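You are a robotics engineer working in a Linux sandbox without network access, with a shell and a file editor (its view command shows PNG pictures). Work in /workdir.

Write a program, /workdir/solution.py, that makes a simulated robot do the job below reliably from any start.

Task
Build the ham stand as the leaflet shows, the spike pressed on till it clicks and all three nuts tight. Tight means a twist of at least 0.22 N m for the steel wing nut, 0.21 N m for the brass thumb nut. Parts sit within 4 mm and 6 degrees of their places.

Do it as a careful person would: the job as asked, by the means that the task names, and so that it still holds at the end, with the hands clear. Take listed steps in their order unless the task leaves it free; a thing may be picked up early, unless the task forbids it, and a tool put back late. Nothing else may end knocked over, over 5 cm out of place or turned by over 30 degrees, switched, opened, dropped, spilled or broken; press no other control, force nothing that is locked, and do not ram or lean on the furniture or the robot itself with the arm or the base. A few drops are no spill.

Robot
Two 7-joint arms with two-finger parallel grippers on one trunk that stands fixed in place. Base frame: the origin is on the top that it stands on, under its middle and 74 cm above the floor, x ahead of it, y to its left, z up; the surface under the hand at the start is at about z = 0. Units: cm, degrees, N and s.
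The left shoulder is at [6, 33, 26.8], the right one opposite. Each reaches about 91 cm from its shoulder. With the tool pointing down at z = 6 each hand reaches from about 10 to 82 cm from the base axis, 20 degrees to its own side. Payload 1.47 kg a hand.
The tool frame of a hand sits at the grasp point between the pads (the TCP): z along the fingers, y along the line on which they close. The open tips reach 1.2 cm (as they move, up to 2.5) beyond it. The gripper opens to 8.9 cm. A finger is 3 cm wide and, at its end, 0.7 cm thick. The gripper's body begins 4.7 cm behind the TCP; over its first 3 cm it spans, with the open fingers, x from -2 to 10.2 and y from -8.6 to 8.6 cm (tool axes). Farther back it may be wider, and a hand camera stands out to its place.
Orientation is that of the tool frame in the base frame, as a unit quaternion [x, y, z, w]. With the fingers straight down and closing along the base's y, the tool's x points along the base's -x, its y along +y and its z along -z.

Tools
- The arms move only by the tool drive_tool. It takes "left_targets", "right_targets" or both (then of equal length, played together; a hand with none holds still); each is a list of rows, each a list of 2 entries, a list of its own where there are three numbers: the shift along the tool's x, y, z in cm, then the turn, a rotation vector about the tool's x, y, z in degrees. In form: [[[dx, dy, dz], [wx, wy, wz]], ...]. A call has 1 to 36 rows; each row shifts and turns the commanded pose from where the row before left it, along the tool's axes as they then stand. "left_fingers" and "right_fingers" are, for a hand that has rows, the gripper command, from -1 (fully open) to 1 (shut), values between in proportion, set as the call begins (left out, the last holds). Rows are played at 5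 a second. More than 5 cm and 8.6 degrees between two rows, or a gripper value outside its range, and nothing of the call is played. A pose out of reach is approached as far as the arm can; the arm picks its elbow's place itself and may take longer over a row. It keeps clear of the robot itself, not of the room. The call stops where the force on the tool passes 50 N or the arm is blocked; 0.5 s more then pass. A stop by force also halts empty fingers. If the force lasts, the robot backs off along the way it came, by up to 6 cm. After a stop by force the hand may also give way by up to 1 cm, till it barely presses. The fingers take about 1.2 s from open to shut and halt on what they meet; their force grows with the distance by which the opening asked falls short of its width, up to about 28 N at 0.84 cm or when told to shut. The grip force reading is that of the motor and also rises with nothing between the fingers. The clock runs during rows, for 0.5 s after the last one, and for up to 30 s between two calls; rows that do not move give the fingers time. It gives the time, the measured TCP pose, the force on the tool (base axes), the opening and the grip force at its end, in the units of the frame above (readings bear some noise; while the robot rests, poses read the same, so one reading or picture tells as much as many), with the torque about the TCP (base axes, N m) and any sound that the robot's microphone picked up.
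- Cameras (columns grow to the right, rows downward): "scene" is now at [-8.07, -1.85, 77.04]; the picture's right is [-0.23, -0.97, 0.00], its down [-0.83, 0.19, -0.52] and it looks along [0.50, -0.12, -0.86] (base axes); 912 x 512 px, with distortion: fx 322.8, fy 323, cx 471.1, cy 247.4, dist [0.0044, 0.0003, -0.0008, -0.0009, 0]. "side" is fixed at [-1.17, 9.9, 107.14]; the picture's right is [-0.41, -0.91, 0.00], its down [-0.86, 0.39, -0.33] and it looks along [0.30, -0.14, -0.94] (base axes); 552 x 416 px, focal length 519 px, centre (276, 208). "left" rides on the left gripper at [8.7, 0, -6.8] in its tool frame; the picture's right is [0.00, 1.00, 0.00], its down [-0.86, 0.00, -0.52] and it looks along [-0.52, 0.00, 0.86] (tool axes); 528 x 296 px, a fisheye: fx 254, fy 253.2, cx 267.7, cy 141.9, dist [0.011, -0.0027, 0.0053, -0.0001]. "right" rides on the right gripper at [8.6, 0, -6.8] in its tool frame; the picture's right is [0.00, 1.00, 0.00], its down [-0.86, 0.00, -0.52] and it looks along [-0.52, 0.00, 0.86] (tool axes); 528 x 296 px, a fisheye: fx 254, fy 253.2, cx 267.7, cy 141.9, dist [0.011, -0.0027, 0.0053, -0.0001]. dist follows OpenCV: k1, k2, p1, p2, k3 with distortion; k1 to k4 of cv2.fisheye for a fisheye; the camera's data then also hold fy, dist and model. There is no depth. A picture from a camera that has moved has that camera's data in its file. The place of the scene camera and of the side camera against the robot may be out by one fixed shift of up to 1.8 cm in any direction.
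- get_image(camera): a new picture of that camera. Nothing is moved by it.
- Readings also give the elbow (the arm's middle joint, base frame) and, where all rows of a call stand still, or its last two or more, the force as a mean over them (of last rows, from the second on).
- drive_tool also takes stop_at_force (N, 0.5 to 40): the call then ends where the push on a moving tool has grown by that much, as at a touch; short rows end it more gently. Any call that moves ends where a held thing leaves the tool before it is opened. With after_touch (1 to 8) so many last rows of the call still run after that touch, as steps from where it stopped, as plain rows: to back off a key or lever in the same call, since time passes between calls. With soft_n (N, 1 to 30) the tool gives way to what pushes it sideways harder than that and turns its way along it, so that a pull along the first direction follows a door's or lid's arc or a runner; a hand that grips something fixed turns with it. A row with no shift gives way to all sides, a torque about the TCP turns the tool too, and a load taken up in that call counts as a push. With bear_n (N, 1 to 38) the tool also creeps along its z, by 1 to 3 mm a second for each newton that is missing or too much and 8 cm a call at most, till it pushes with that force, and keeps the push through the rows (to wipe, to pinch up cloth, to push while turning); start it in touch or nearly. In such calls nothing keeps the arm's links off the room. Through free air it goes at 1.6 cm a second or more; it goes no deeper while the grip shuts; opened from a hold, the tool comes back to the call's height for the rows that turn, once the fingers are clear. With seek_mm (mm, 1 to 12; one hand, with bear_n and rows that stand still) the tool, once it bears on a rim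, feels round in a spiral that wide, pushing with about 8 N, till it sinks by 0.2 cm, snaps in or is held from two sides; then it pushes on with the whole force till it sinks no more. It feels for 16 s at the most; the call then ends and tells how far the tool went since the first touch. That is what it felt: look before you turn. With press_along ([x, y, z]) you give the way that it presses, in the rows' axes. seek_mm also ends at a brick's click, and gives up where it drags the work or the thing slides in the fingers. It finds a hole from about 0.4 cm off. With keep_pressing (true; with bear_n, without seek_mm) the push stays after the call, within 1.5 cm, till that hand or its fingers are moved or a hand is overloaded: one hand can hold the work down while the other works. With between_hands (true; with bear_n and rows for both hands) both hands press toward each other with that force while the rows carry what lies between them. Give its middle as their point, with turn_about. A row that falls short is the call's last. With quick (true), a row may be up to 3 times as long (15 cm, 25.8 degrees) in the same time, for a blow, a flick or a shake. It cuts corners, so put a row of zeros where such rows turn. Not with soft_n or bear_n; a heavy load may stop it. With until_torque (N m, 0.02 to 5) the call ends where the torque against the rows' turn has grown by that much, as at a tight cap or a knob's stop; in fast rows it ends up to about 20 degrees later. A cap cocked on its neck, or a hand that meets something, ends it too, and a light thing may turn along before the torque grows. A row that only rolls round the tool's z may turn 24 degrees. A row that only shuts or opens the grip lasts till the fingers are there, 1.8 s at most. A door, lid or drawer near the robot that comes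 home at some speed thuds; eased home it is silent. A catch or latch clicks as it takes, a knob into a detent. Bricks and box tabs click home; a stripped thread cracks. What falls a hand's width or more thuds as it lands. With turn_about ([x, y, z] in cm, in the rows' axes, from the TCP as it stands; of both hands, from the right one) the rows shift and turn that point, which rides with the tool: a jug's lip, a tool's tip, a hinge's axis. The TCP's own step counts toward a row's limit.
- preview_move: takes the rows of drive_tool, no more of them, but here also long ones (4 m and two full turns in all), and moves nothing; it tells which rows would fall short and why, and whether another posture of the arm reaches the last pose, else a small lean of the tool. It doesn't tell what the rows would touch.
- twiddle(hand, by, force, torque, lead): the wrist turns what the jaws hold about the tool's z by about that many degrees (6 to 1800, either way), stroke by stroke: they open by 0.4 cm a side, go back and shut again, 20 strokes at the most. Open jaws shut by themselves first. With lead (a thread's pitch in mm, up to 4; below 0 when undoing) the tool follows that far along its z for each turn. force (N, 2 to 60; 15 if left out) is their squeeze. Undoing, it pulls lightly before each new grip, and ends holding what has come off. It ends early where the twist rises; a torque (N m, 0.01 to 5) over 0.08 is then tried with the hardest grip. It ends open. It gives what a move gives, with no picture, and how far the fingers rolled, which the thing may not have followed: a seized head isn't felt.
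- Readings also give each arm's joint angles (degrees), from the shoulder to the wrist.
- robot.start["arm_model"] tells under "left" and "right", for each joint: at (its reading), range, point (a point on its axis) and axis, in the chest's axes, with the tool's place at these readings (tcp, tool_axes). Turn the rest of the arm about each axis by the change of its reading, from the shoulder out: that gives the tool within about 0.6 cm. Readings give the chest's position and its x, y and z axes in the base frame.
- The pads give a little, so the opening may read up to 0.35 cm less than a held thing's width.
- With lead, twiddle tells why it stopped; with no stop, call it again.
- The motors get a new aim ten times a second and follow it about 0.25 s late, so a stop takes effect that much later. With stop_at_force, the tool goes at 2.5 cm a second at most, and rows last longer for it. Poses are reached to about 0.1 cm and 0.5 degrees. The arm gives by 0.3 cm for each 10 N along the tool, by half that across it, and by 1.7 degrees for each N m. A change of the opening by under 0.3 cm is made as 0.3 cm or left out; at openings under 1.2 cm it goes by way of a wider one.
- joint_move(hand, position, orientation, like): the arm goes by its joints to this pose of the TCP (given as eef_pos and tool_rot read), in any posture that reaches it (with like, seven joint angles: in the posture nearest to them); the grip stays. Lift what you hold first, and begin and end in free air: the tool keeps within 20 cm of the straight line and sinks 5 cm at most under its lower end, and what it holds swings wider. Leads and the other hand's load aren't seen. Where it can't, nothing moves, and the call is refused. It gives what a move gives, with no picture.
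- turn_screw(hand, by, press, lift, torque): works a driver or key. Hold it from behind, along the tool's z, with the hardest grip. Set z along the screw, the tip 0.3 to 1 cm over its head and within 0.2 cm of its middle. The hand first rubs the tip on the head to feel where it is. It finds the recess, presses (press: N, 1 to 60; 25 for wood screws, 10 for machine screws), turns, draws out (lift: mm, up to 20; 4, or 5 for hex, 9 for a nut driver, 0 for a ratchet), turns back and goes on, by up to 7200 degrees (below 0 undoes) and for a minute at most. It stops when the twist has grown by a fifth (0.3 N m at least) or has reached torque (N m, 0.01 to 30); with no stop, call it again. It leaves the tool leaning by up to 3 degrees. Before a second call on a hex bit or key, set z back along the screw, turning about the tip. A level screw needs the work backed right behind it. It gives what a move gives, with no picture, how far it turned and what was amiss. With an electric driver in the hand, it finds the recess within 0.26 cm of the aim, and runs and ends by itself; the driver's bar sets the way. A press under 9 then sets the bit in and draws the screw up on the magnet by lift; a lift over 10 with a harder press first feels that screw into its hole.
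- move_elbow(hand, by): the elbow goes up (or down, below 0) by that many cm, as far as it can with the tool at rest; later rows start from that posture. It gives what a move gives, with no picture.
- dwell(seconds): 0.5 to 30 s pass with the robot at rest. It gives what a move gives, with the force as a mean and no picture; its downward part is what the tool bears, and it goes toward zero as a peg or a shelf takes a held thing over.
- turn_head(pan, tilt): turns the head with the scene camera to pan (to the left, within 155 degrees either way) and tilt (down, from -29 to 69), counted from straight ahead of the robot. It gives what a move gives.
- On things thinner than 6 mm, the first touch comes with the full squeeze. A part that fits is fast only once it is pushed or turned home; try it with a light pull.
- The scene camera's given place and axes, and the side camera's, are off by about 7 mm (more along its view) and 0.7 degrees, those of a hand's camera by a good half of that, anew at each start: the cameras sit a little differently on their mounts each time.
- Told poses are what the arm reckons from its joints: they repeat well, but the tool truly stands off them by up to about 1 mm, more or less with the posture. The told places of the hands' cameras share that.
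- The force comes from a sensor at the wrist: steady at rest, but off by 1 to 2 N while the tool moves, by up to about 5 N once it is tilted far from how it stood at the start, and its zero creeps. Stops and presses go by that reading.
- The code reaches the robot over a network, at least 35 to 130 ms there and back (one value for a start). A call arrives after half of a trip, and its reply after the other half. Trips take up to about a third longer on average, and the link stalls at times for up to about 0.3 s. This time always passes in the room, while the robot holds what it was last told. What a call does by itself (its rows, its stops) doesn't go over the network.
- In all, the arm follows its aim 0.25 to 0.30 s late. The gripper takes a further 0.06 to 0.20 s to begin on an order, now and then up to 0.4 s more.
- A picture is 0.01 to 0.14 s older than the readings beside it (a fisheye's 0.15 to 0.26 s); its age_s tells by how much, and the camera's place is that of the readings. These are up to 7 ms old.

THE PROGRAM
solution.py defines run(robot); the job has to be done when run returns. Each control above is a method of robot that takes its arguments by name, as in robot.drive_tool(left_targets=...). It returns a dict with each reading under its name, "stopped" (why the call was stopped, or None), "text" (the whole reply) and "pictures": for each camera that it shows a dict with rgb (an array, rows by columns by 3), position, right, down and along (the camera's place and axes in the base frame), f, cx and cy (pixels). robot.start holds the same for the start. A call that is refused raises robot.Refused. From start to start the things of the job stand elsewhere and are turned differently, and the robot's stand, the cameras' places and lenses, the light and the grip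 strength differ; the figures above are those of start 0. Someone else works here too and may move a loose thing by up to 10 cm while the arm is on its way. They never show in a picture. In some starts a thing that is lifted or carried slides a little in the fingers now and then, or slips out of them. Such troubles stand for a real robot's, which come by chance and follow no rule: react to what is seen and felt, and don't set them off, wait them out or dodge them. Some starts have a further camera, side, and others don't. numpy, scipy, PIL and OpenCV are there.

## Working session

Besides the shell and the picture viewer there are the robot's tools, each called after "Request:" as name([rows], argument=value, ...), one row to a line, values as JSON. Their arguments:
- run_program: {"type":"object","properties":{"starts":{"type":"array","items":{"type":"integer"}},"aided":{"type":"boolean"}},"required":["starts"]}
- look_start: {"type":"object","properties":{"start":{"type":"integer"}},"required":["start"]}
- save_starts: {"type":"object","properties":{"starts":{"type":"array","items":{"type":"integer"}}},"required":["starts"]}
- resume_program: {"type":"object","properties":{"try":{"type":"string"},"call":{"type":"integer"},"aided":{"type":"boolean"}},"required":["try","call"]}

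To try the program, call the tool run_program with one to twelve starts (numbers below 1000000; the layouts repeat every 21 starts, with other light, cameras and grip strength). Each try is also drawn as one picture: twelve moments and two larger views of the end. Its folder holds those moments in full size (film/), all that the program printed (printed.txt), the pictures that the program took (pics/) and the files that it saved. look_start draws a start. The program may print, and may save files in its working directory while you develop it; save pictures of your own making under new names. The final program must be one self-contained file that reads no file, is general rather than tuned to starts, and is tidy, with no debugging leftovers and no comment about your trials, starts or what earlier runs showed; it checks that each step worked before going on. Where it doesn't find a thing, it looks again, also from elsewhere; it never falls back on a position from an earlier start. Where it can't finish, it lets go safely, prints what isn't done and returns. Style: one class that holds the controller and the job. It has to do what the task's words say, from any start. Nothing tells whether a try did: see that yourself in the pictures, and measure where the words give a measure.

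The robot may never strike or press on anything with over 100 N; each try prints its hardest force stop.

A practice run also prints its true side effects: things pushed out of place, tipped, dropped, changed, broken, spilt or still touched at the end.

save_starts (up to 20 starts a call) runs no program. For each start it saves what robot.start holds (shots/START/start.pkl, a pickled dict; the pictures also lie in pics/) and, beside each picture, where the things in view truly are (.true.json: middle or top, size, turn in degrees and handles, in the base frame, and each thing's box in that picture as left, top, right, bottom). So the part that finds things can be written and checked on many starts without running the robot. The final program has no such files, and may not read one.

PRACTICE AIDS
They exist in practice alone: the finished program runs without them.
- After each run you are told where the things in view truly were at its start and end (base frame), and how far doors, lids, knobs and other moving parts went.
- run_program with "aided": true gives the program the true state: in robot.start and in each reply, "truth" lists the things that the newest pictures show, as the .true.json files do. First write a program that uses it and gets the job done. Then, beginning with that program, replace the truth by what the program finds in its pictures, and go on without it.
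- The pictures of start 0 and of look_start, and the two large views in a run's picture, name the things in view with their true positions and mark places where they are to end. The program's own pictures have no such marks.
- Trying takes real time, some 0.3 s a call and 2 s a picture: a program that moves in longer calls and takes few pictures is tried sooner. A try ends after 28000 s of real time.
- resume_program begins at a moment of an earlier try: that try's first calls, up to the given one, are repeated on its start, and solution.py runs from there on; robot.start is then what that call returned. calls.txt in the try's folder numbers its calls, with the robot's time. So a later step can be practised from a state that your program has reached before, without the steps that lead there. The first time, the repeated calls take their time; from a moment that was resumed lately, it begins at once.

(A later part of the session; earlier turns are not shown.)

```bash
cd /workdir; cat src/h_job.py src/i_main.py; cat dev/x3.py; cat dev/t3.py
```

```text
    # ------------------------------------------------------------------ handling

    def grasp(self, thing):
        """Grips a thing, looking on the way down whether it is still there."""
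        plan, hand = thing.plan, thing.plan.hand
        self.set_opening(hand, plan.width + GAPE)
        self.approach(hand, plan.start, plan.pick)
        thing.pose = plan.pick @ inverse(plan.tool)
        for back, step in ((3, 2.0), (0, 0.5)):
            if not self.confirm(thing, self.look(hand), RESTING):
                self.lose(thing, "is no longer where it was")
            tool = thing.pose @ plan.tool
            if (np.any(np.greater(gap_between(tool, plan.pick), (2, 25)))
                    or self.height(self.hand_shape(self.width(hand)), tool) < 0):
                raise RuntimeError(f"the {thing.kind.name} lies otherwise than it seemed")
            if self.move(hand, tool @ shift(z=-back), step, stop_at_force=6):
                self.barred.append((hand, tool))
                self.lose(thing, "could not be reached: the fingers met something")
        off = inverse(self.tool(hand)) @ tool
        self.set_opening(hand, plan.width - 0.3 if thing.kind is CUP else 0)
        self.debug("gripped", self.width(hand), plan.width, self.readings[hand + "_grip_force"], self.force(hand))  # DBG
        if self.is_empty(hand):
            self.barred.append((hand, tool))
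            self.lose(thing, "is not between the fingers")
        thing.hand = hand
        thing.anchor = thing.grip = (shift(off[0, 3], 0, off[2, 3])
                                     @ turn(Y, turn_between(np.eye(4), off)[1]) @ inverse(plan.tool))

    def take(self, thing):
        """Grips and lifts a thing; one that is stuck on a rod has to come right off it."""
        self.grasp(thing)
        hand = thing.hand
        if self.lift(hand, LIFT + thing.kind.entry * (thing.pose[2, 3] > 15), stop_at_force=14):
            self.barred.append((hand, thing.plan.pick))
            self.release(thing)
            self.lose(thing, "does not come away")
        self.regauge(thing)

    def held_pose(self, thing):
        return self.tool(thing.hand) @ thing.grip

    def has_shifted(self, thing):
        return gap_between(thing.grip, inverse(thing.plan.tool))[1] > 6

    def bring(self, thing, goal, step=0.5):
        """Moves a held thing to a pose; a turn too fine for the arm is left out."""
        at = self.held_pose(thing)
        if gap_between(at, goal)[1] < FINEST_TURN:
            goal = pose(goal[:3, 3], at[:3, :3])
        return self.move(thing.hand, goal @ inverse(thing.grip), step, stop_at_force=8)

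    def wind(self, hand, axle, angle, step=5.0, **options):
        """Turns the hand clockwise about a frame's z; tells whether the call was stopped."""
        local, rows = inverse(self.tool(hand)) @ axle, int(np.clip(round(abs(angle) / step), 1, 36))
        return self.drive(hand, [[[0, 0, 0], (-angle / rows * local[:3, 2]).tolist()]] * rows,
                          turn_about=local[:3, 3].tolist(), **options)

    def release(self, thing):
        hand = thing.hand
        thing.pose, thing.hand = self.held_pose(thing), None
        self.set_opening(hand, self.width(hand) + GAPE)
        self.move(hand, self.tool(hand) @ shift(z=-HOVER), 1.5)

    def leave(self, thing):
        """Lets go of a thing that touches the table, and looks how it has come to rest."""
        hand = thing.hand
        self.release(thing)
        thing.pose = settled(thing.kind, thing.pose)
        thing.sure &= self.confirm(thing, self.look(hand), RESTING)

    def stage(self, thing):
        """Sets a held thing down on the table; by touch alone if the hold is not understood."""
        plan, hand = thing.plan, thing.hand
        self.approach(hand, plan.end, plan.goal @ plan.tool)
        self.regauge(thing)
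        if self.has_shifted(thing):
            raise RuntimeError(f"the {thing.kind.name} has shifted in the fingers")
        if thing.sure:
            self.bring(thing, shift(z=0.7) @ plan.goal, 1.0)
        self.lift(hand, -2.2 if thing.sure else -LIFT - 2, 0.1, stop_at_force=2)
        self.debug("set down", self.height(thing.shape, self.held_pose(thing)))  # DBG
        self.leave(thing)

    def erect(self, upright):
        """Raises the lying upright by one of its rods, its foot staying on the table."""
        self.grasp(upright)
        foot = self.held_pose(upright) @ FOOT
        self.wind(upright.hand, foot, -90, 2.5, stop_at_force=25)
        self.debug("erected", self.held_pose(upright)[:3, 2:].T, self.force(upright.hand))  # DBG
        self.leave(upright)

    # ------------------------------------------------------------------ mounting

    def aim(self, thing, host, seat, gap, sees_host):
        """Measures the hold and the host, and brings a held thing to this gap over its entry."""
        view = self.regauge(thing)
        if sees_host:
            self.check_host(host, view)
        if not thing.sure or self.has_shifted(thing):
            raise RuntimeError(f"the {thing.kind.name} has shifted in the fingers")
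        self.bring(thing, shift(z=thing.kind.entry + gap) @ host.pose @ seat)

    def bearing(self, hand, force):
        return dict(bear_n=force, press_along=(-self.tool(hand)[2, :3]).tolist())

    def sink(self, thing, seat, force):
        """Lowers a held thing till it bears with this force, giving way to what guides it."""
        for _ in range(4):
            before = self.held_pose(thing)[2, 3]
            rows = int(np.clip(10 + 3.2 * (before - seat[2, 3]), 10, 36))
            self.drive(thing.hand, [STILL] * rows, soft_n=2, **self.bearing(thing.hand, force))
            now = self.held_pose(thing)[2, 3]
            if now < seat[2, 3] + 0.12 or now > before - 0.1 or thing.kind.pitch:
                return

    def insert(self, thing, host):
        """Puts a held thing into its seat, a nut onto its thread; if it sticks, aims a bit aside."""
        plan, hand, kind = thing.plan, thing.hand, thing.kind
        seat = inverse(host.pose) @ plan.goal
        self.approach(hand, plan.end, plan.goal @ plan.tool)
        if kind.pitch:
            seat = seat @ turn(Z, 90)
            self.wind(hand, self.held_pose(thing), -90, 22.5)
        self.aim(thing, host, seat, 0.9, True)
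        closing = unit((seat @ plan.tool)[:3, 1] * (1, 1, 0))
        for k, (across, along) in enumerate(RETRIES):
            aimed = pose(along * closing + across * np.cross(closing, Z)) @ seat
            self.aim(thing, host, aimed, 0.3, kind not in (SADDLE, BAR))
            self.debug("aimed", self.off(thing, host, seat))  # DBG
            self.sink(thing, host.pose @ seat, 4 if kind.pitch else 8 if k else 5)
            self.debug("sunk", self.off(thing, host, seat))  # DBG
            gap = (self.held_pose(thing) - host.pose @ seat)[2, 3]
            if gap < kind.entry + 0.3 and self.catch(thing) if kind.pitch else gap < 0.5:
                thing.host, thing.seat = host, seat
                return
            self.lift(hand, kind.entry + 0.9 - (self.held_pose(thing) - host.pose @ seat)[2, 3])
        thing.sure, thing.plan.failed = False, True
        raise RuntimeError(f"the {kind.name} does not go onto its seat")

    def catch(self, nut):
        """Gives a held nut half a turn and tells by a light pull whether the thread has it."""
        hand, start = nut.hand, self.tool(nut.hand)
        self.wind(hand, self.held_pose(nut), 180, until_torque=TWIST, **self.bearing(hand, 3))
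        self.rest()
        before = self.tool(hand)[2, 3]
        self.lift(hand, 0.6, 0.05, stop_at_force=4)
        self.debug("catch", before - start[2, 3], self.tool(hand)[2, 3] - before, self.force(hand))  # DBG
        if self.tool(hand)[2, 3] < before + 0.3:
            return True
        self.lift(hand, 0.6)
        self.wind(hand, self.held_pose(nut), -gap_between(start, self.tool(hand))[1], 20)
        return False

    def twist(self, hand):
        return self.readings[hand + "_wrist_torque"][2]

    def stroke(self, nut):
        """Grips a nut and gives it half a turn; tells whether it has come tight on the way.

        Where the twist rises, the hand goes on in small steps, so as to read it at rest.
        """
        hand = nut.plan.hand
        start, idle = self.tool(hand), self.twist(hand)
        self.set_opening(hand, 0)
        if self.is_empty(hand):
            self.lose(nut, "is not on its thread")
        while True:
            left = 180 - (turn_between(start, self.tool(hand))[2] + 90) % 360 + 90
            if left < 3 or not self.wind(hand, nut.pose, left, until_torque=0.2):
                return False
            twists = [0, 0]
            for _ in range(24):
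                self.wind(hand, nut.pose, 0.6)
                twists.append(self.twist(hand) - idle)
                self.debug("ramp", round(self.twist(hand) - idle, 2), turn_between(start, self.tool(hand))[2].round(1))  # DBG
                if np.mean(twists[-3:]) > TWIST:
                    return True

    def screw(self, nut):
        """Runs a nut down in half turns, letting go between them, until it is tight."""
        plan, hand, host = nut.plan, nut.plan.hand, nut.host
        start = shift(z=plan.tool[2, 3]) @ nut.seat @ pose(axes=plan.tool[:3, :3])
        for count in range(24):
            gap = max((nut.pose - host.pose @ nut.seat)[2, 3] - nut.kind.pitch / 2, 0)
            back = (turn_between(self.tool(hand), host.pose @ start)[2] - 90) % 360 - 270
            self.drive(hand, [[[0, 0, 0], [0, 0, back / 9]]] * 9)
            if count % 3 == 0:
                self.check_host(host, self.look(hand))
            nut.pose = shift(z=gap) @ host.pose @ nut.seat
            self.move(hand, shift(z=gap) @ host.pose @ start)
            tight = self.stroke(nut)
            self.debug("stroke", count, round(gap, 2), tight, self.readings[hand + "_wrist_torque"], self.force(hand), self.width(hand))  # DBG
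            self.set_opening(hand, SWEEP)
            if tight:
                return
        self.lose(nut, "does not get tight")

    def press(self, spike):
        """Takes the spike by its cone, where the fingers cannot slide off, and pushes till it clicks."""
        plan, hand = spike.plan, spike.plan.hand
        self.move(hand, spike.pose @ shift(z=2.4 + fingertip(1.0)) @ pose(axes=plan.tool[:3, :3]))
        self.set_opening(hand, 0)
        self.debug("cone", self.width(hand), self.force(hand))  # DBG
        if not 0.6 < self.width(hand) < 1.45:
            self.lose(spike, "is not on its stud")
        for force in (14, 26, 38):
            if not self.clicked:
                self.drive(hand, [STILL] * 14, soft_n=2, **self.bearing(hand, force))
                self.debug("press", (self.tool(hand) @ shift(z=fingertip(1)) - spike.pose)[:3, 3], self.force(hand), self.width(hand), self.clicked)  # DBG
        if not self.clicked:
            self.lift(hand, -0.6, 0.05)
        self.set_opening(hand, plan.width + GAPE)
        if not self.clicked:
            self.lose(spike, "has not clicked")

    def finish(self, thing):
        """Lets go of a thing that is in its seat, makes it fast if it has to be, and checks it."""
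        plan, hand, kind = thing.plan, thing.plan.hand, thing.kind
        in_hand, thing.hand = thing.hand, None
        if in_hand:
            thing.pose = self.tool(hand) @ thing.grip
        self.set_opening(hand, SWEEP if kind.pitch else plan.width + GAPE)
        if not in_hand:
            self.approach(hand, plan.end, plan.goal @ plan.tool)
            self.check_host(thing.host, self.look(hand))
        if kind.pitch:
            self.screw(thing)
        self.note(thing, thing.host.pose @ thing.seat)
        if kind is SPIKE and not self.clicked:
            self.press(thing)
        self.move(hand, self.tool(hand) @ shift(z=-HOVER), 1.5)
        if not (kind.pitch or kind is SPIKE):
            self.check_seated(thing, self.look(hand))
        thing.done = True

    def recover(self):
        """Draws the hands out into free air: a loaded one upwards, an empty one along its fingers."""
        for hand in HANDS:
            load = self.load(hand)
            if not load and self.width(hand) < SWEEP:
                self.set_opening(hand, self.width(hand) + GAPE)
            for _ in range(4):
                if self.gaps(hand, self.joints(hand)[None])[3:].min() < -0.5:
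                    tool = self.tool(hand)
                    self.move(hand, shift(z=3) @ tool if load else tool @ shift(z=-3), 1.0,
                              stop_at_force=20)
            if load:
                self.regauge(load)

    # ------------------------------------------------------------------- the job

    def choose(self, kind, seat):
        """The part to go on with: one that is in hand or half mounted, else the nearest."""
        parts = [thing for thing in self.things if thing.kind is kind and not thing.done
                 and (thing.sure or thing.hand)]
        if not parts:
            raise RuntimeError(f"no {kind.name} is to be seen")
        return min(parts, key=lambda thing: (not (thing.hand or thing.host), thing.pose[2, 2] < 0.9,
                                             np.linalg.norm((thing.pose - seat)[:3, 3])))

    def advance(self, kind, host_kind, seat):
        """Does what a step of the leaflet needs next; tells whether the step is then done."""
        self.search()
        host = next(thing for thing in self.things if thing.kind is host_kind)
        thing = self.choose(kind, host.pose @ seat)
        if not thing.host:
            self.fetch(thing, host, host.pose @ seat)
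        if thing.host:
            self.checkpoint(f"in{sum(t.done for t in self.things)}")  # DBG
            self.finish(thing)
        return thing.done

    def fetch(self, thing, host, seat):
        """Takes a thing to its seat or, if no hand can, to a better place."""
        if thing.hand:
            ready = thing.sure and not thing.plan.failed
        else:
            ready = tilt(thing.pose[:3, 2]) < 3
        flat = thing.kind is UPRIGHT and not thing.hand and abs(thing.pose[2, 0]) > 0.8
        seating = self.plan_seating(thing, seat) if ready else None
        plan = seating or (self.plan_erecting(thing) if flat else self.plan_staging(thing, seat))
        if not plan:
            self.barred.clear()
            raise RuntimeError(f"no hand can move the {thing.kind.name}")
        thing.plan = plan
        self.debug("plan", thing.kind.name, plan.hand, bool(seating), round(plan.cost, 1), plan.width, plan.goal[:3, 3], tilt(plan.goal[:3, 2]).round())  # DBG
        if flat:
            return self.erect(thing)
        if not thing.hand:
            self.take(thing)
            if not thing.sure or self.has_shifted(thing):
                return
        if seating:
            self.insert(thing, host)
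        else:
            self.stage(thing)

    def persist(self, action, *arguments):
        """Repeats an action until it tells that it is done, setting things right after setbacks."""
        for _ in range(25):
            try:
                if action(*arguments):
                    return
            except (RuntimeError, self.robot.Refused) as setback:
                print(f"Setback: {setback}.")
                self.debug("SETBACK", setback)  # DBG
                with suppress(RuntimeError, self.robot.Refused):
                    self.recover()
        raise RuntimeError("after too many setbacks")

    def let_go(self, thing):
        """Sets a held thing down at a free spot or, failing that, on whatever is under it."""
        with suppress(RuntimeError, self.robot.Refused):
            plan = self.plan_staging(thing, thing.pose)
            if plan:
                thing.plan = plan
                self.stage(thing)
        if thing.hand:
            with suppress(RuntimeError, self.robot.Refused):
                self.lift(thing.hand, -self.held_pose(thing)[2, 3] - 2, 0.5, stop_at_force=3)
                self.release(thing)

    def build(self):
        """Does the leaflet's steps in their order, and tells what is left if it cannot."""
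        try:
            self.persist(self.survey)
            self.report()  # DBG
            for step in STEPS:
                self.persist(self.advance, *step)
                self.checkpoint(f"done{sum(t.done for t in self.things) - 1}")  # DBG
            print("The ham stand is built.")
        except RuntimeError as failure:
            for thing in filter(None, map(self.load, HANDS)):
                self.let_go(thing)
            left = [thing.kind.name for thing in self.things[2:] if not thing.done]
            print(f"Stopped {failure}. Not mounted: {', '.join(left)}.")


def run(robot):
    HamStand(robot).build()
# real job with deliberate drops, nuts not run down
class Stop(Exception): pass
class Data(Dev):
    todrop=False; sb=0; rec=None
    def debug(s,*a):
        super().debug(*a)
        if a[0]=='DROP': s.rec.append('D')
        if a[0]=='found' and s.rec is not None:
            tr=[np.linalg.norm(np.array(t['centre'])-a[3]) for t in s.seen if TN.get(t['name']) and TN[t['name']].name==a[1]]
            s.rec.append(f"f{a[2][1:]}"+(f"e{min(tr):.0f}" if tr and min(tr)>1 else '')+(f"h{a[5]:.0f}" if a[5]>.5 else '')+(f"t{tilt(a[4]):.0f}" if tilt(a[4])>3 else ''))
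        if a[0]=='plan': s.rec.append('S' if a[3] else 's')
        if a[0]=='SETBACK' and s.rec is not None:
            s.sb+=1
            if 'left the f' not in str(a[1]): s.rec.append('['+' '.join(str(a[1]).split()[-3:])+']')
        if s.rec is not None and (s.sb>7 or len(s.rec)>24 or s.readings['time']>3200): raise Stop
    def look(s,hand):
        v=super().look(hand); s.seen=(getattr(s,'seen',[])+list(s.robot.truth or []))[-70:]; return v
    def screw(s,nut): pass
    def take(s,thing):
        if not s.todrop: return super().take(thing)
        if thing.kind in(SPIKE,WING_NUT) and thing.pose[2,2]<.9 and s.rng.random()<.5: return super().take(thing)
        s.todrop=False; mode=s.rng.choice(3,p=(.3,.45,.25)); hand=thing.plan.hand; s.rec.append('abc'[mode])
        if mode==0: s.grasp(thing); s.lift(hand,s.rng.uniform(1.5,5))
        else:
            super().take(thing)
            if mode==2: s.travel(hand,thing.plan.end)
            else:
                s.make_way(hand,thing.plan.end); r=s.route(hand,thing.plan.end,BERTH) or s.route(hand,thing.plan.end,BERTH/4)
                if r:
                    k=s.rng.integers(len(r))
                    for q in r[:k]: s.travel(hand,q)
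                    s.travel(hand,s.joints(hand)+s.rng.uniform(.15,.85)*(r[k]-s.joints(hand)))
        s.seen=[]
        s.robot.drive_tool(**{hand+'_targets':[STILL]*5,hand+'_fingers':1-2*(s.width(hand)+.7)/OPEN})
        s.set_opening(hand,0); s.rec.append('stuck'); s.regauge(thing)
def run(robot):
    import time,traceback
    j=Data(robot); j.rng=np.random.default_rng(int(abs(robot.start['left_eef_pos'][0]*1000+robot.start['right_eef_pos'][1]*100))+SEED); out=[]
    try:
        j.persist(j.survey); j.report()
        for n,step in enumerate(STEPS):
            j.todrop=j.rng.random()<PDROP; j.sb=0; j.rec=[]; out.append((f'{n}{step[0].name[:3]}@{j.robot.n}',j.rec))
            j.persist(j.advance,*step); j.checkpoint(f'done{n}')
    except Stop: print('STOP')
    except Exception: print('EXC',traceback.format_exc()[-300:])
    print('; '.join(a+' '+' '.join(r) for a,r in out if r not in(['S'],['s','S'])))
    print('done',sum(t.done for t in j.things),'cpu',round(time.process_time()),'calls',j.robot.n)
SEED,PDROP=0,0.7
from off import *
import re
def lean(T): return np.degrees(np.arccos(np.clip(-T[2,2],-1,1)))
def run(n):
    j=offline(survey_dir(n)); truemap(j,survey_truth(n)); out=[]; t00=time.time()
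    j.find_table([replay(j,f) for f in sorted(glob.glob(survey_dir(n)+'/sv_*.pkl'))])
    for t in j.things[-2:]: t.pose=t.pose@turn(Z,int(os.environ.get('ROLL',0)))
    for kind,hk,seat in STEPS:
        host=next(t for t in j.things if t.kind is hk); th=next(t for t in j.things if t.kind is kind and t.host is None)
        S=host.pose@seat; o=kind.name[:3]+':'
        for k in range(4):
            t0=time.time(); p=j.plan_seating(th,S) if th.pose[2,2]>.9 else None
            if p:
                o+=f"{p.hand[0].upper()}{p.cost:.1f}"+(f"/{lean(p.goal@p.tool):.0f}°" if lean(p.goal@p.tool)>1 else ''); break
            p=j.plan_staging(th,S)
            if not p: o+='!!NONE'; break
            o+=f"{p.hand[0]}{p.cost:.1f}w{p.width}/{lean(p.goal@p.tool):.0f}°>"
            th.pose=settled(kind,p.goal)
        else: o+='!!LOOP'
        if '!!' in o or o.count('>')>(1 if kind in (SPIKE,WING_NUT) else 0) or p.cost>6 or any(float(x)>12 for x in re.findall(r'[lr](\d+\.\d)',o)): out.append(o)
        th.pose=S; th.host=host
    print(n,f'{time.time()-t00:.0f}s',' '.join(out),flush=True)
for n in sys.argv[1:]: run(int(n))
```

```bash
cd /workdir; cat src/e_vision.py; cat dev/devbase.py dev/x1.py
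```

```text
    # -------------------------------------------------------------------- seeing

    def look(self, hand):
        """Takes a picture with this hand's camera, and notes where the robot then stands."""
        if not self.settled:
            self.rest()
        lens = self.robot.get_image(camera=hand)["pictures"][hand]
        axes = Rotation.from_matrix(np.c_[lens["right"], lens["down"], lens["along"]]).as_matrix()
        screens, balls = [], [TRUNK_BALLS]
        for side in HANDS:
            arm, load = self.arms[side], self.load(side)
            grip = self.hand_shape(self.width(side), fingers if side == hand else gripper)
            screens += [(None, grip, self.tool(side))]
            screens += [(load, load.shape, self.tool(side) @ load.grip)] if load else []
            shown = arm.link < (6 if side == hand else 8)
            balls.append(np.c_[self.balls(side, self.joints(side))[0], arm.radii + 1][shown])
        return Record(hand=hand, tool=self.tool(hand), told=pose(lens["position"], axes), lens=lens,
                      image=lens["rgb"].astype(np.float32), maps=material_maps(lens["rgb"]),
                      screens=screens, balls=np.vstack(balls), shades=[])

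    def eye(self, view):
        return view.told @ self.mounts[view.hand]

    def project(self, view, points):
        eye = self.eye(view)
        return pixels(view.lens, (points - eye[:3, 3]) @ eye[:3, :3])

    def behind_robot(self, view, points, but=None, margin=0.15):
        eye = self.eye(view)[:3, 3]
        rays, centres = points - eye, view.balls[:, :3] - eye
        lengths, along = (rays ** 2).sum(axis=1, keepdims=True), rays @ centres.T
        nearest = np.clip(along / lengths, 0, 1)
        hidden = (nearest ** 2 * lengths - 2 * nearest * along + (centres ** 2).sum(axis=1)
                  < view.balls[:, 3] ** 2).any(axis=1)
        for owner, model, at in view.screens:
            if owner is None or owner is not but:
                hidden |= self.before(view, model, at, points, margin) < 1
        return hidden

    def before(self, view, model, at, points, margin):
        """How much of the camera's way to each point lies before a model at this pose."""
        local = carry(inverse(at), np.vstack([self.eye(view)[:3, 3], points]))
        return free_shares(model, local[0], local[1:], margin)

    def known(self, but):
        return [thing for thing in self.obstacles([but]) if thing.sure]

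    def in_sight(self, view, points, but=None):
        """Which points the picture shows, given the robot and all things but this one."""
        places = self.project(view, points) - (view.lens["cx"], view.lens["cy"])
        seen = (np.abs(places) < np.array(view.image.shape[1::-1]) / 2 - 14).all(axis=1)
        seen &= np.linalg.norm(places, axis=1) < 1.05 * view.lens["f"]
        seen &= ~self.behind_robot(view, points, but)
        for thing in self.known(but):
            seen &= self.before(view, thing.shape, thing.pose, points, 0.06) == 1
        return seen

    def open_edges(self, view, thing, at):
        """The points on a thing's edges that a picture would show, were the thing there."""
        model = thing.shape
        eye = carry(inverse(at), self.eye(view)[None, :3, 3])[0]
        facing = (model.normals * unit(eye - model.points)[:, None]).sum(axis=2)
        chosen = np.flatnonzero((facing.max(axis=1) > 0.02)
                                & (model.sharp | (facing.min(axis=1) < 0.02)))
        chosen = chosen[~shadowed(model, eye, model.points[chosen], -0.02)]
        return chosen[self.in_sight(view, carry(at, model.points[chosen]), thing)]

    def edge_misses(self, view, thing, at, chosen, window):
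        """Per edge point: its place, pixels missed, their change per cm moved, and clearness."""
        points = carry(at, thing.shape.points[chosen])
        places = self.project(view, points)
        slopes = (self.project(view, points[:, None] + 0.01 * np.eye(3)) - places[:, None]) / 0.01
        along = unit(np.einsum("ni,nij->nj", thing.shape.tangents[chosen] @ at[:3, :3].T, slopes))
        across = along[:, ::-1] * (-1, 1)
        misses, clearness = nearest_edges(view.image, places, across, window)
        return points, misses, np.einsum("nij,nj->ni", slopes, across), clearness

    def fit(self, thing, at, views, spread, windows=(4, 3, 2, 2, 1.5), axes=np.eye(3), mount=False):
        """Moves a thing's model until its edges lie on those in the pictures.

        Spread is how far, along and about the axes, it may well be off. With mount, the camera's
        seat on the hand is fitted too. Gives the pose and the share of the edges that were found.
        """
        hand = views[0].hand
        spread = np.r_[spread[:3], np.radians(spread[3:]), MOUNT_SPREAD if mount else [1e-6] * 6,
                       np.repeat([0.025 if mount or view.hand in self.calibrated else 0.6
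                                  for view in views], 3)]
        total, found = np.zeros(len(spread)), 0.0
        for window in windows:
            pivot = carry(at, thing.shape.middle[None])[0]
            rows, misses, clearness = [], [], []
            for k, view in enumerate(views):
                chosen = self.open_edges(view, thing, at)
                if not len(chosen):
                    continue
                jitter, eye = slice(12 + 3 * k, 15 + 3 * k), self.eye(view)
                points, missed, slopes, clear = self.edge_misses(
                    view, thing, pose(total[jitter]) @ at, chosen, window)
                row = np.zeros((len(chosen), len(spread)))
                row[:, :12] = np.c_[slopes @ axes, np.cross(points - pivot, slopes) @ axes,
                                    -slopes @ eye[:3, :3],
                                    -np.cross(points - eye[:3, 3], slopes) @ eye[:3, :3]]
                row[:, jitter] = slopes
                rows.append(row), misses.append(missed), clearness.append(clear)
            if not rows:
                return at, 0.0
            rows, misses, clearness = map(np.concatenate, (rows, misses, clearness))
            step = np.zeros(len(spread))
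            for k in range(8):
                left = misses - rows @ step
                weights = clearness / (1 + (left / (window * max(0.2, 0.8 - 0.2 * k))) ** 2) / 0.4
                step = np.linalg.solve((rows.T * weights) @ rows + np.diag(spread ** -2),
                                       (rows.T * weights) @ misses - total / spread ** 2)
            total += step
            at = nudged(pose(pivot), np.r_[axes @ step[:3], axes @ step[3:6]]) @ pose(-pivot) @ at
            self.mounts[hand] = self.mounts[hand] @ nudged(np.eye(4), step[6:12] * mount)
            found = np.mean(np.minimum(2 * clearness, 1) * (np.abs(misses - rows @ step) < 0.8))
        return at, found

    def outline(self, view, kind, at):
        """Points that have to show a part's colour, and points just beside it that must not."""
        model = kind.shape
        eye = carry(inverse(at), self.eye(view)[None, :3, 3])[0]
        rays = unit(model.skin - eye)
        slant = (rays * model.facing).sum(axis=1)
        shown = (slant < -0.15) & ~shadowed(model, eye, model.skin, -0.03)
        if kind.colour == "steel":  # it is bright only where it mirrors what is above the table
            shown &= (rays - 2 * slant[:, None] * model.facing) @ at[2, :3] > 0.15
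        margin = max(0.3, 2.5 * np.linalg.norm(eye - model.middle) / view.lens["f"])
        some = slice(None, None, len(model.points) // 150 + 1)
        aside = margin * unit(np.cross(model.points[some] - eye, model.tangents[some]))
        beside = np.vstack([model.points[some] + aside, model.points[some] - aside])
        beside = beside[~shadowed(model, eye, 3 * beside - 2 * eye, 0.6 * margin)]
        return carry(at, model.skin[shown]), carry(at, beside)

    def likeness(self, thing, at, view):
        """How well a picture shows the thing at this pose, and what share of it could be seen."""
        inside, beside = self.outline(view, thing.kind, at)
        seen = self.in_sight(view, inside, thing)
        if not seen.any():
            return 0.0, 0.0
        on, off = (sample(view.maps[thing.kind.colour], self.project(view, points)[None])[0]
                   for points in (inside, beside))
        return on[seen].mean() - (off * self.in_sight(view, beside, thing)).mean(), seen.mean()

    def ground(self, view):
        """Points at table height behind every third pixel."""
        height, width = view.image.shape[:2]
        eye = self.eye(view)
        rays = sight_lines(view.lens, np.dstack(np.meshgrid(np.arange(1, width, 3),
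                                                            np.arange(1, height, 3))))
        rays = rays @ eye[:3, :3].T
        return eye[:3, 3] + rays * eye[2, 3] / np.maximum(-rays[..., 2:], 0.1)

    def layer(self, view, colour, but=None):
        """Per pixel: the colour where it tells of an unknown thing, where that is, and the depth."""
        ground = self.ground(view)
        points = ground.reshape(-1, 3)
        if not view.shades:
            view.shades.append((None, self.behind_robot(view, points, margin=0.4)))
        blind, free = view.shades[0][1] | (self.inland(points) < 1.5), np.ones(len(points))
        for thing in self.known(but):
            shade = next((shade for at, shade in view.shades if at is thing.pose), None)
            if shade is None:
                shade = [self.before(view, model, thing.pose, points,
                                     1.5 if thing.kind is LEAFLET else 0.3)
                         for model in (thing.shape, thing.shape.odd)]
                view.shades.append((thing.pose, shade))
            free = np.minimum(free, shade[0])
            alike = thing.kind.colour == colour or "pale" in (thing.kind.colour, colour)
            blind |= (shade[0] < 1) & (alike | (shade[1] == shade[0]))
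        depth = free * np.linalg.norm(points - self.eye(view)[:3, 3], axis=1)
        telling, depth = (cv2.resize(values.reshape(ground.shape[:2]).astype(np.float32),
                                     view.image.shape[1::-1]) for values in (~blind, depth))
        return np.dstack([view.maps[colour] * telling, telling, depth])

    def evidence(self, view, layer, points):
        """For a table of points: the colour that a layer shows there, and whether it can tell."""
        shown = sample(layer, self.project(view, points))
        nearer = np.linalg.norm(points - self.eye(view)[:3, 3], axis=2) < shown[..., 2] + 0.3
        return shown[..., :2] * nearer[..., None]

    def likely_spots(self, kind, layers, area, heights):
        """The places in an area (corner, corner) where the pictures agree on a part's colour."""
        step = np.clip(kind.shape.radius / 5, 0.4, 2)
        xs, ys = np.meshgrid(*[np.arange(low, high, step) for low, high in zip(*area)])
        heats = []
        for height in heights:
            grid = np.dstack(np.broadcast_arrays(xs, ys, height))
            sums = sum(self.evidence(view, layer, grid) for view, layer in layers)
            heats.append(cv2.GaussianBlur(sums[..., 0] / (sums[..., 1] + 0.7) * (self.inland(grid) > 1),
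                                          (0, 0), kind.shape.radius / step / 3))
        heat = np.max(heats, axis=0)
        peaks = (heat == cv2.dilate(heat, np.ones((9, 9)))) & (heat > max(0.015, heat.max() / 6))
        spots = np.dstack([xs, ys, np.array(heights)[np.argmax(heats, axis=0)]])
        return spots[peaks][np.argsort(-heat[peaks])[:8]]

    def coverage(self, kind, poses, layers):
        """For each pose of a part: how far the layers show its colour on it and not beside it."""
        aspects, sums = kind.aspects, np.zeros((2, 2, len(poses)))
        points, centres = carry(poses, aspects.points), poses @ pose(kind.shape.middle)
        for view, layer in layers:
            towards = unit(self.eye(view)[:3, 3] - centres[:, :3, 3])
            local = np.einsum("ni,nij->nj", towards, centres[:, :3, :3])
            way = (local @ ALL_ROUND.T).argmax(axis=1)
            shown = np.clip(local @ aspects.facing, 0, 1) * aspects.shown[way]
            if kind.colour == "steel":
                shown *= 2 * shown * (centres[:, 2, :3] @ aspects.facing) - towards[:, 2:] > 0.15
            parts = np.split(self.evidence(view, layer, points), [shown.shape[1]], axis=1)
            for total, mask, part in zip(sums, (shown, aspects.clear[way]), parts):
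                total += np.einsum("ni,nij->jn", mask, part) / (mask.sum(axis=1) + 0.3)
        on, beside = sums[:, 0] / (sums[:, 1] + 0.3)
        return on - beside

    def scattered(self, kind, poses, freedom, distance, angle):
        """Poses moved at random along the axes that are free, and turned about the part's middle."""
        steps = self.chance.normal(size=poses.shape[:-2] + (6,)) * freedom * np.repeat(
            (distance * max(kind.shape.radius / 3, 0.8), angle), 3)
        return nudged(poses @ pose(kind.shape.middle), steps) @ pose(-kind.shape.middle)

    def best_poses(self, kind, layers, poses, freedom):
        """Scatters a part's pose ever more finely round the best ones; gives the best unlike few."""
        measure = pose(kind.shape.middle) * (1, 1, 1, 1 / kind.shape.radius)
        for count, distance, angle, keep in ((2000, 1, 2, 40), (1000, 0.4, 0.3, 16),
                                             (500, 0.2, 0.15, 8), (300, 0.08, 0.06, 4)):
            trials = np.vstack([poses, self.scattered(kind, np.resize(poses, (count, 4, 4)),
                                                      freedom, distance, angle)])
            scores = self.coverage(kind, trials, layers)
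            order = np.argsort(-scores)[:400]
            trials, poses = trials[order[scores[order] > max(0.1, scores.max() / 2)]], []
            while len(trials) and len(poses) < keep:
                poses.append(trials[0])
                unlike = (trials[:, None] - trials[0] @ kind.symmetries) @ measure
                trials = trials[np.linalg.norm(unlike, axis=(2, 3)).min(axis=1) > 0.6]
            if not poses:
                break
        return poses

    def rated(self, thing, at, layers, spread):
        """Fits a thing to pictures; gives how well they then show it there, and the pose."""
        windows = [window for window in (20, 15, 11, 8, 6, 4) if window < thing.shape.radius]
        at, edges = self.fit(thing, at, [view for view, _ in layers], spread, windows + [3, 2, 2])
        colour = self.coverage(thing.kind, at[None], layers)[0]
        return np.sqrt(max(colour, 0) * edges) * (self.height(thing.shape, at) > -0.4), at

    def matches(self, thing, layers, starts, freedom, spread):
        """Merits and poses of a thing round the starts; a middling best is tried from near by."""
        found = [self.rated(thing, at, layers, spread)
                 for at in self.best_poses(thing.kind, layers, starts, freedom)]
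        for _ in range(8):
            merit, at = max(found, key=lambda match: match[0], default=(0, None))
            if 0.35 < merit < 0.7:
                at = self.scattered(thing.kind, at, freedom, 0.3, 0.1)
                found.append(self.rated(thing, at, layers, spread))
        return found

    def sightings(self, thing, views, area, top):
        """What the pictures show that could be this thing: merits and poses.

        It is sought as it is laid out or, with a top, lying in any way up to that height.
        """
        kind, found = thing.kind, []
        rests = kind.rests[:None if top else kind.laid]
        layers = [(view, self.layer(view, kind.colour, thing)) for view in views]
        skins = [carry(rest, kind.shape.skin)[kind.shape.facing @ rest[2, :3] > -0.3, 2] for rest in rests]
        heights = {round(skin.max() if kind.colour == "steel" else skin.mean(), 1) for skin in skins}
        for spot in self.likely_spots(kind, layers, area, [*heights, *np.arange(2.5, top, 1.3)]):
            around = spot + circle(kind.shape.radius / 2, 0, sides=8)
            best = sorted(layers, key=lambda pair: -self.evidence(*pair, around[None])[..., 1].mean()
                          / np.linalg.norm(self.eye(pair[0])[:3, 3] - spot))[:4]
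            found += self.matches(thing, best, shift(*spot[:2]) @ rests, (1, 1, 0, 0, 0, 1), RESTING)
            if top:
                found += [(0.9 * merit, at) for merit, at in self.matches(
                    thing, best, pose(spot - kind.shape.middle)[None], 1, ANYHOW)]
        return [(merit, squared(kind, at)) for merit, at in found if merit > 0.25]

    def find_table(self, views):
        """The table's top as the smallest rectangle round the blue that the pictures show."""
        self.table, points = Record(pose=np.eye(4), half=np.array([150, 150])), []
        for view in views:
            ground = self.ground(view)
            blue = cv2.erode(self.layer(view, "table")[..., 0], np.ones((7, 7)))[1::3, 1::3] > 0.7
            near = np.linalg.norm(ground - self.eye(view)[:3, 3], axis=2) < 85
            points.append(ground[blue & near])
        middle, size, angle = cv2.minAreaRect(np.vstack(points)[:, :2].astype(np.float32))
        self.table = Record(pose=shift(*middle) @ turn(Z, angle), half=np.array(size) / 2)

    def inland(self, points):
        """How far points lie from the table's edge."""
        local = carry(inverse(self.table.pose), points)[..., :2]
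        return (self.table.half - np.abs(local)).min(axis=-1).astype(np.float32)


import pickle,os
np.set_printoptions(precision=2, suppress=True, linewidth=170)
TN={'ham stand board':BOARD,'wooden upright':UPRIGHT,'dark brace':BRACE,'steel spacer':SPACER,'hoof saddle':SADDLE,'clamp bar':BAR,'red drip cup':CUP,'black cradle':CRADLE,'steel wing nut':WING_NUT,'brass thumb nut':THUMB_NUT,'blunt spike':SPIKE,'leaflet':LEAFLET}
def truepose(t):
    k=TN[t['name']]; y=t['yaw']+(-90 if k is WING_NUT else 18 if k is THUMB_NUT else 0)
    return shift(*t['centre'][:2])@turn(Z,y+(180 if k in(SPIKE,WING_NUT) else 0))@k.rests[0]
class Counter:
    def __init__(s,robot): s.r=robot; s.n=0; s.start=robot.start; s.Refused=robot.Refused; s.log=open('log.txt','w'); s.truth=None
    def __getattr__(s,name):
        def f(**kw):
            s.n+=1
            try: r=getattr(s.r,name)(**kw)
            except s.Refused as e:
                s.log.write(f'{s.n} {name} REFUSED {e} {kw}\n'); s.log.flush(); raise
            if r.get('truth'): s.truth=r['truth']
            k={a:(f'{len(b)}x{np.round(b[0],2).tolist()}' if a.endswith('targets') else np.round(b,2).tolist() if isinstance(b,list) else b) for a,b in kw.items()}
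            extra=[l for l in [l.split('; the commanded')[0] for l in r['text'].split('\n')] if not l.startswith(('left_','right_','chest','head','time','left joints allow','right joints allow'))] if name!='get_image' else ''
            h=kw.get('hand') or ('left' if 'left_targets' in kw else 'right' if 'right_targets' in kw else None)
            st=' '.join(str(r.get(h+x)) for x in('_eef_pos','_ft_force','_wrist_torque','_width')) if h else ''
            s.log.write(f"{s.n} t={r.get('time')} {name} {k} -> {st} {extra}\n"); s.log.flush()
            return r
        return f
class Dev(HamStand):
    def __init__(s,robot):
        robot=Counter(robot)
        if 'arm_model' not in robot.start: robot.start=dict(robot.start,**{k:v for k,v in pickle.load(open('/workdir/runs/006_start0/start.pkl','rb')).items() if k=='arm_model'})
        super().__init__(robot)
    def debug(s,*a): s.robot.log.write('   # '+' '.join(map(str,a))+'\n'); s.robot.log.flush()
    def look(s,hand):
        v=super().look(hand)
        pickle.dump((v.lens,{k:x for k,x in s.readings.items() if k!='pictures'},dict(s.state(),truth=s.robot.truth)),open(f'v{s.robot.n:04d}.pkl','wb'))
        return v
    def state(s):
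        ix=lambda t:None if t is None else [u is t for u in s.things].index(True)
        return dict(things=[dict(vars(t),kind=None,shape=None,host=ix(t.host)) for t in s.things],mounts=s.mounts,calibrated=s.calibrated,table=s.table,arms=s.arms)
    def restore(s,st):
        for t,d in zip(s.things,st['things']):
            vars(t).update({k:v for k,v in d.items() if k not in('kind','shape')}); t.host=None if d['host'] is None else s.things[d['host']]
        s.mounts,s.calibrated,s.table,s.arms=st['mounts'],st['calibrated'],st['table'],st['arms']
    def checkpoint(s,name,extra=None):
        pickle.dump((s.state(),extra,s.robot.n),open(f'cp_{name}.pkl','wb')); s.debug(f'[cp {name} call {s.robot.n}]')
    def resume(s,d,name):
        st,extra,s.robot.n=pickle.load(open(f'/workdir/runs/{d}/cp_{name}.pkl','rb')); s.restore(st); return extra
    def resume_view(s,d,n):
        s.restore(pickle.load(open(f'/workdir/runs/{d}/v{n:04d}.pkl','rb'))[2]); s.robot.n=n
    def report(s):
        s.checkpoint('survey'); tr=[t for t in (s.robot.start.get('truth') or []) if t['name'] in TN]; out=[]
        pickle.dump(tr,open('truth.pkl','wb'))
        for th in s.things:
            if th.pose is None: out.append('NONE '+th.kind.name); continue
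            e=min([(np.linalg.norm(carry(th.pose,th.shape.middle[None])-carry(truepose(t),th.shape.middle[None])),min(gap_between(th.pose,truepose(t)@q)[1] for q in th.kind.symmetries)) for t in tr if TN[t['name']] is th.kind],default=(0,0))
            if not th.sure or e[0]>.7 or (e[1]>14 and not th.kind.round): out.append(f"{th.kind.name}{'' if th.sure else '?'} {e[0]:.1f} {e[1]:.0f}")
        if out: print('survey:',', '.join(out))
    def off(s,th,host,seat):
        at=s.tool(th.hand)@th.grip; S=host.pose@seat
        return f"{host.pose[:3,:3].T@(at-S)[:3,3]} {host.pose[:3,:3].T@S[:3,:3]@turn_between(S,at)} F{s.force(th.hand)}"
def show(r): return [l[:70] for l in r['text'].split('\n') if not l.startswith(('left','right','chest','head'))]
class Stop(Exception): pass
class Data(Dev):
    dropped=None; nd=0; sb=[]
    def debug(s,*a):
        super().debug(*a)
        if a[0]=='DROP': s.dropped=next(t for t in s.things if t.hand and t.kind.name==a[1]); print('DROP',s.robot.n,*a[1:])
        if a[0]=='SETBACK':
            s.sb.append((sum(t.done for t in s.things),str(a[1])))
            if s.sb[-3:]==[s.sb[-1]]*3 and 'left the f' not in s.sb[-1][1] or s.readings['time']>2300: raise Stop(s.sb[-1])
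    def look(s,hand):
        v=super().look(hand); v.truth=s.robot.truth; v.n=s.robot.n; return v
    def search(s):
        if s.dropped is not None:
            th,s.dropped=s.dropped,None
            V=[v for h in HANDS for v in s.overview(h,46)]; C=[]
            known=[carry(t.pose,t.shape.middle[None])[0] for t in s.things if t.kind is th.kind and t.sure]
            tr=[t for v in V for t in v.truth if TN.get(t['name']) is th.kind and all(np.linalg.norm(k-t['centre'])>2 for k in known)]
            if tr:
                c=np.array(tr[-1]['centre']); print('  lies at',c,tr[-1].get('size'),'on board',carry(inverse(s.board.pose),c[None])[0])
                for h in s.nearest_hands(c):
                    tools=[viewpoint(c,hd+60*k,lean,23+1.3*th.shape.radius+f) for k,(lean,f) in enumerate([(35,0),(20,0),(20,8),(35,16)]) for hd in (0,120,240)]
                    C+=s.views_from(h,tools,5-len(C)) if len(C)<3 else []
            else: print('  not in view')
            pickle.dump((s.things.index(th) if 0 else [t is th for t in s.things].index(True),[v.n for v in V],[v.n for v in C],tr[-1] if tr else None),open(f'drop{s.nd}.pkl','wb')); s.nd+=1
        super().search()
def run(robot):
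    j=Data(robot)
    try: j.build()
    except Exception as e:
        import traceback; print('EXC',traceback.format_exc()[-250:] if not isinstance(e,(Stop,RuntimeError)) else e)
    import time; print('done',sum(t.done for t in j.things),'cpu',round(time.process_time()),'t',j.readings['time'],'calls',j.robot.n)
```

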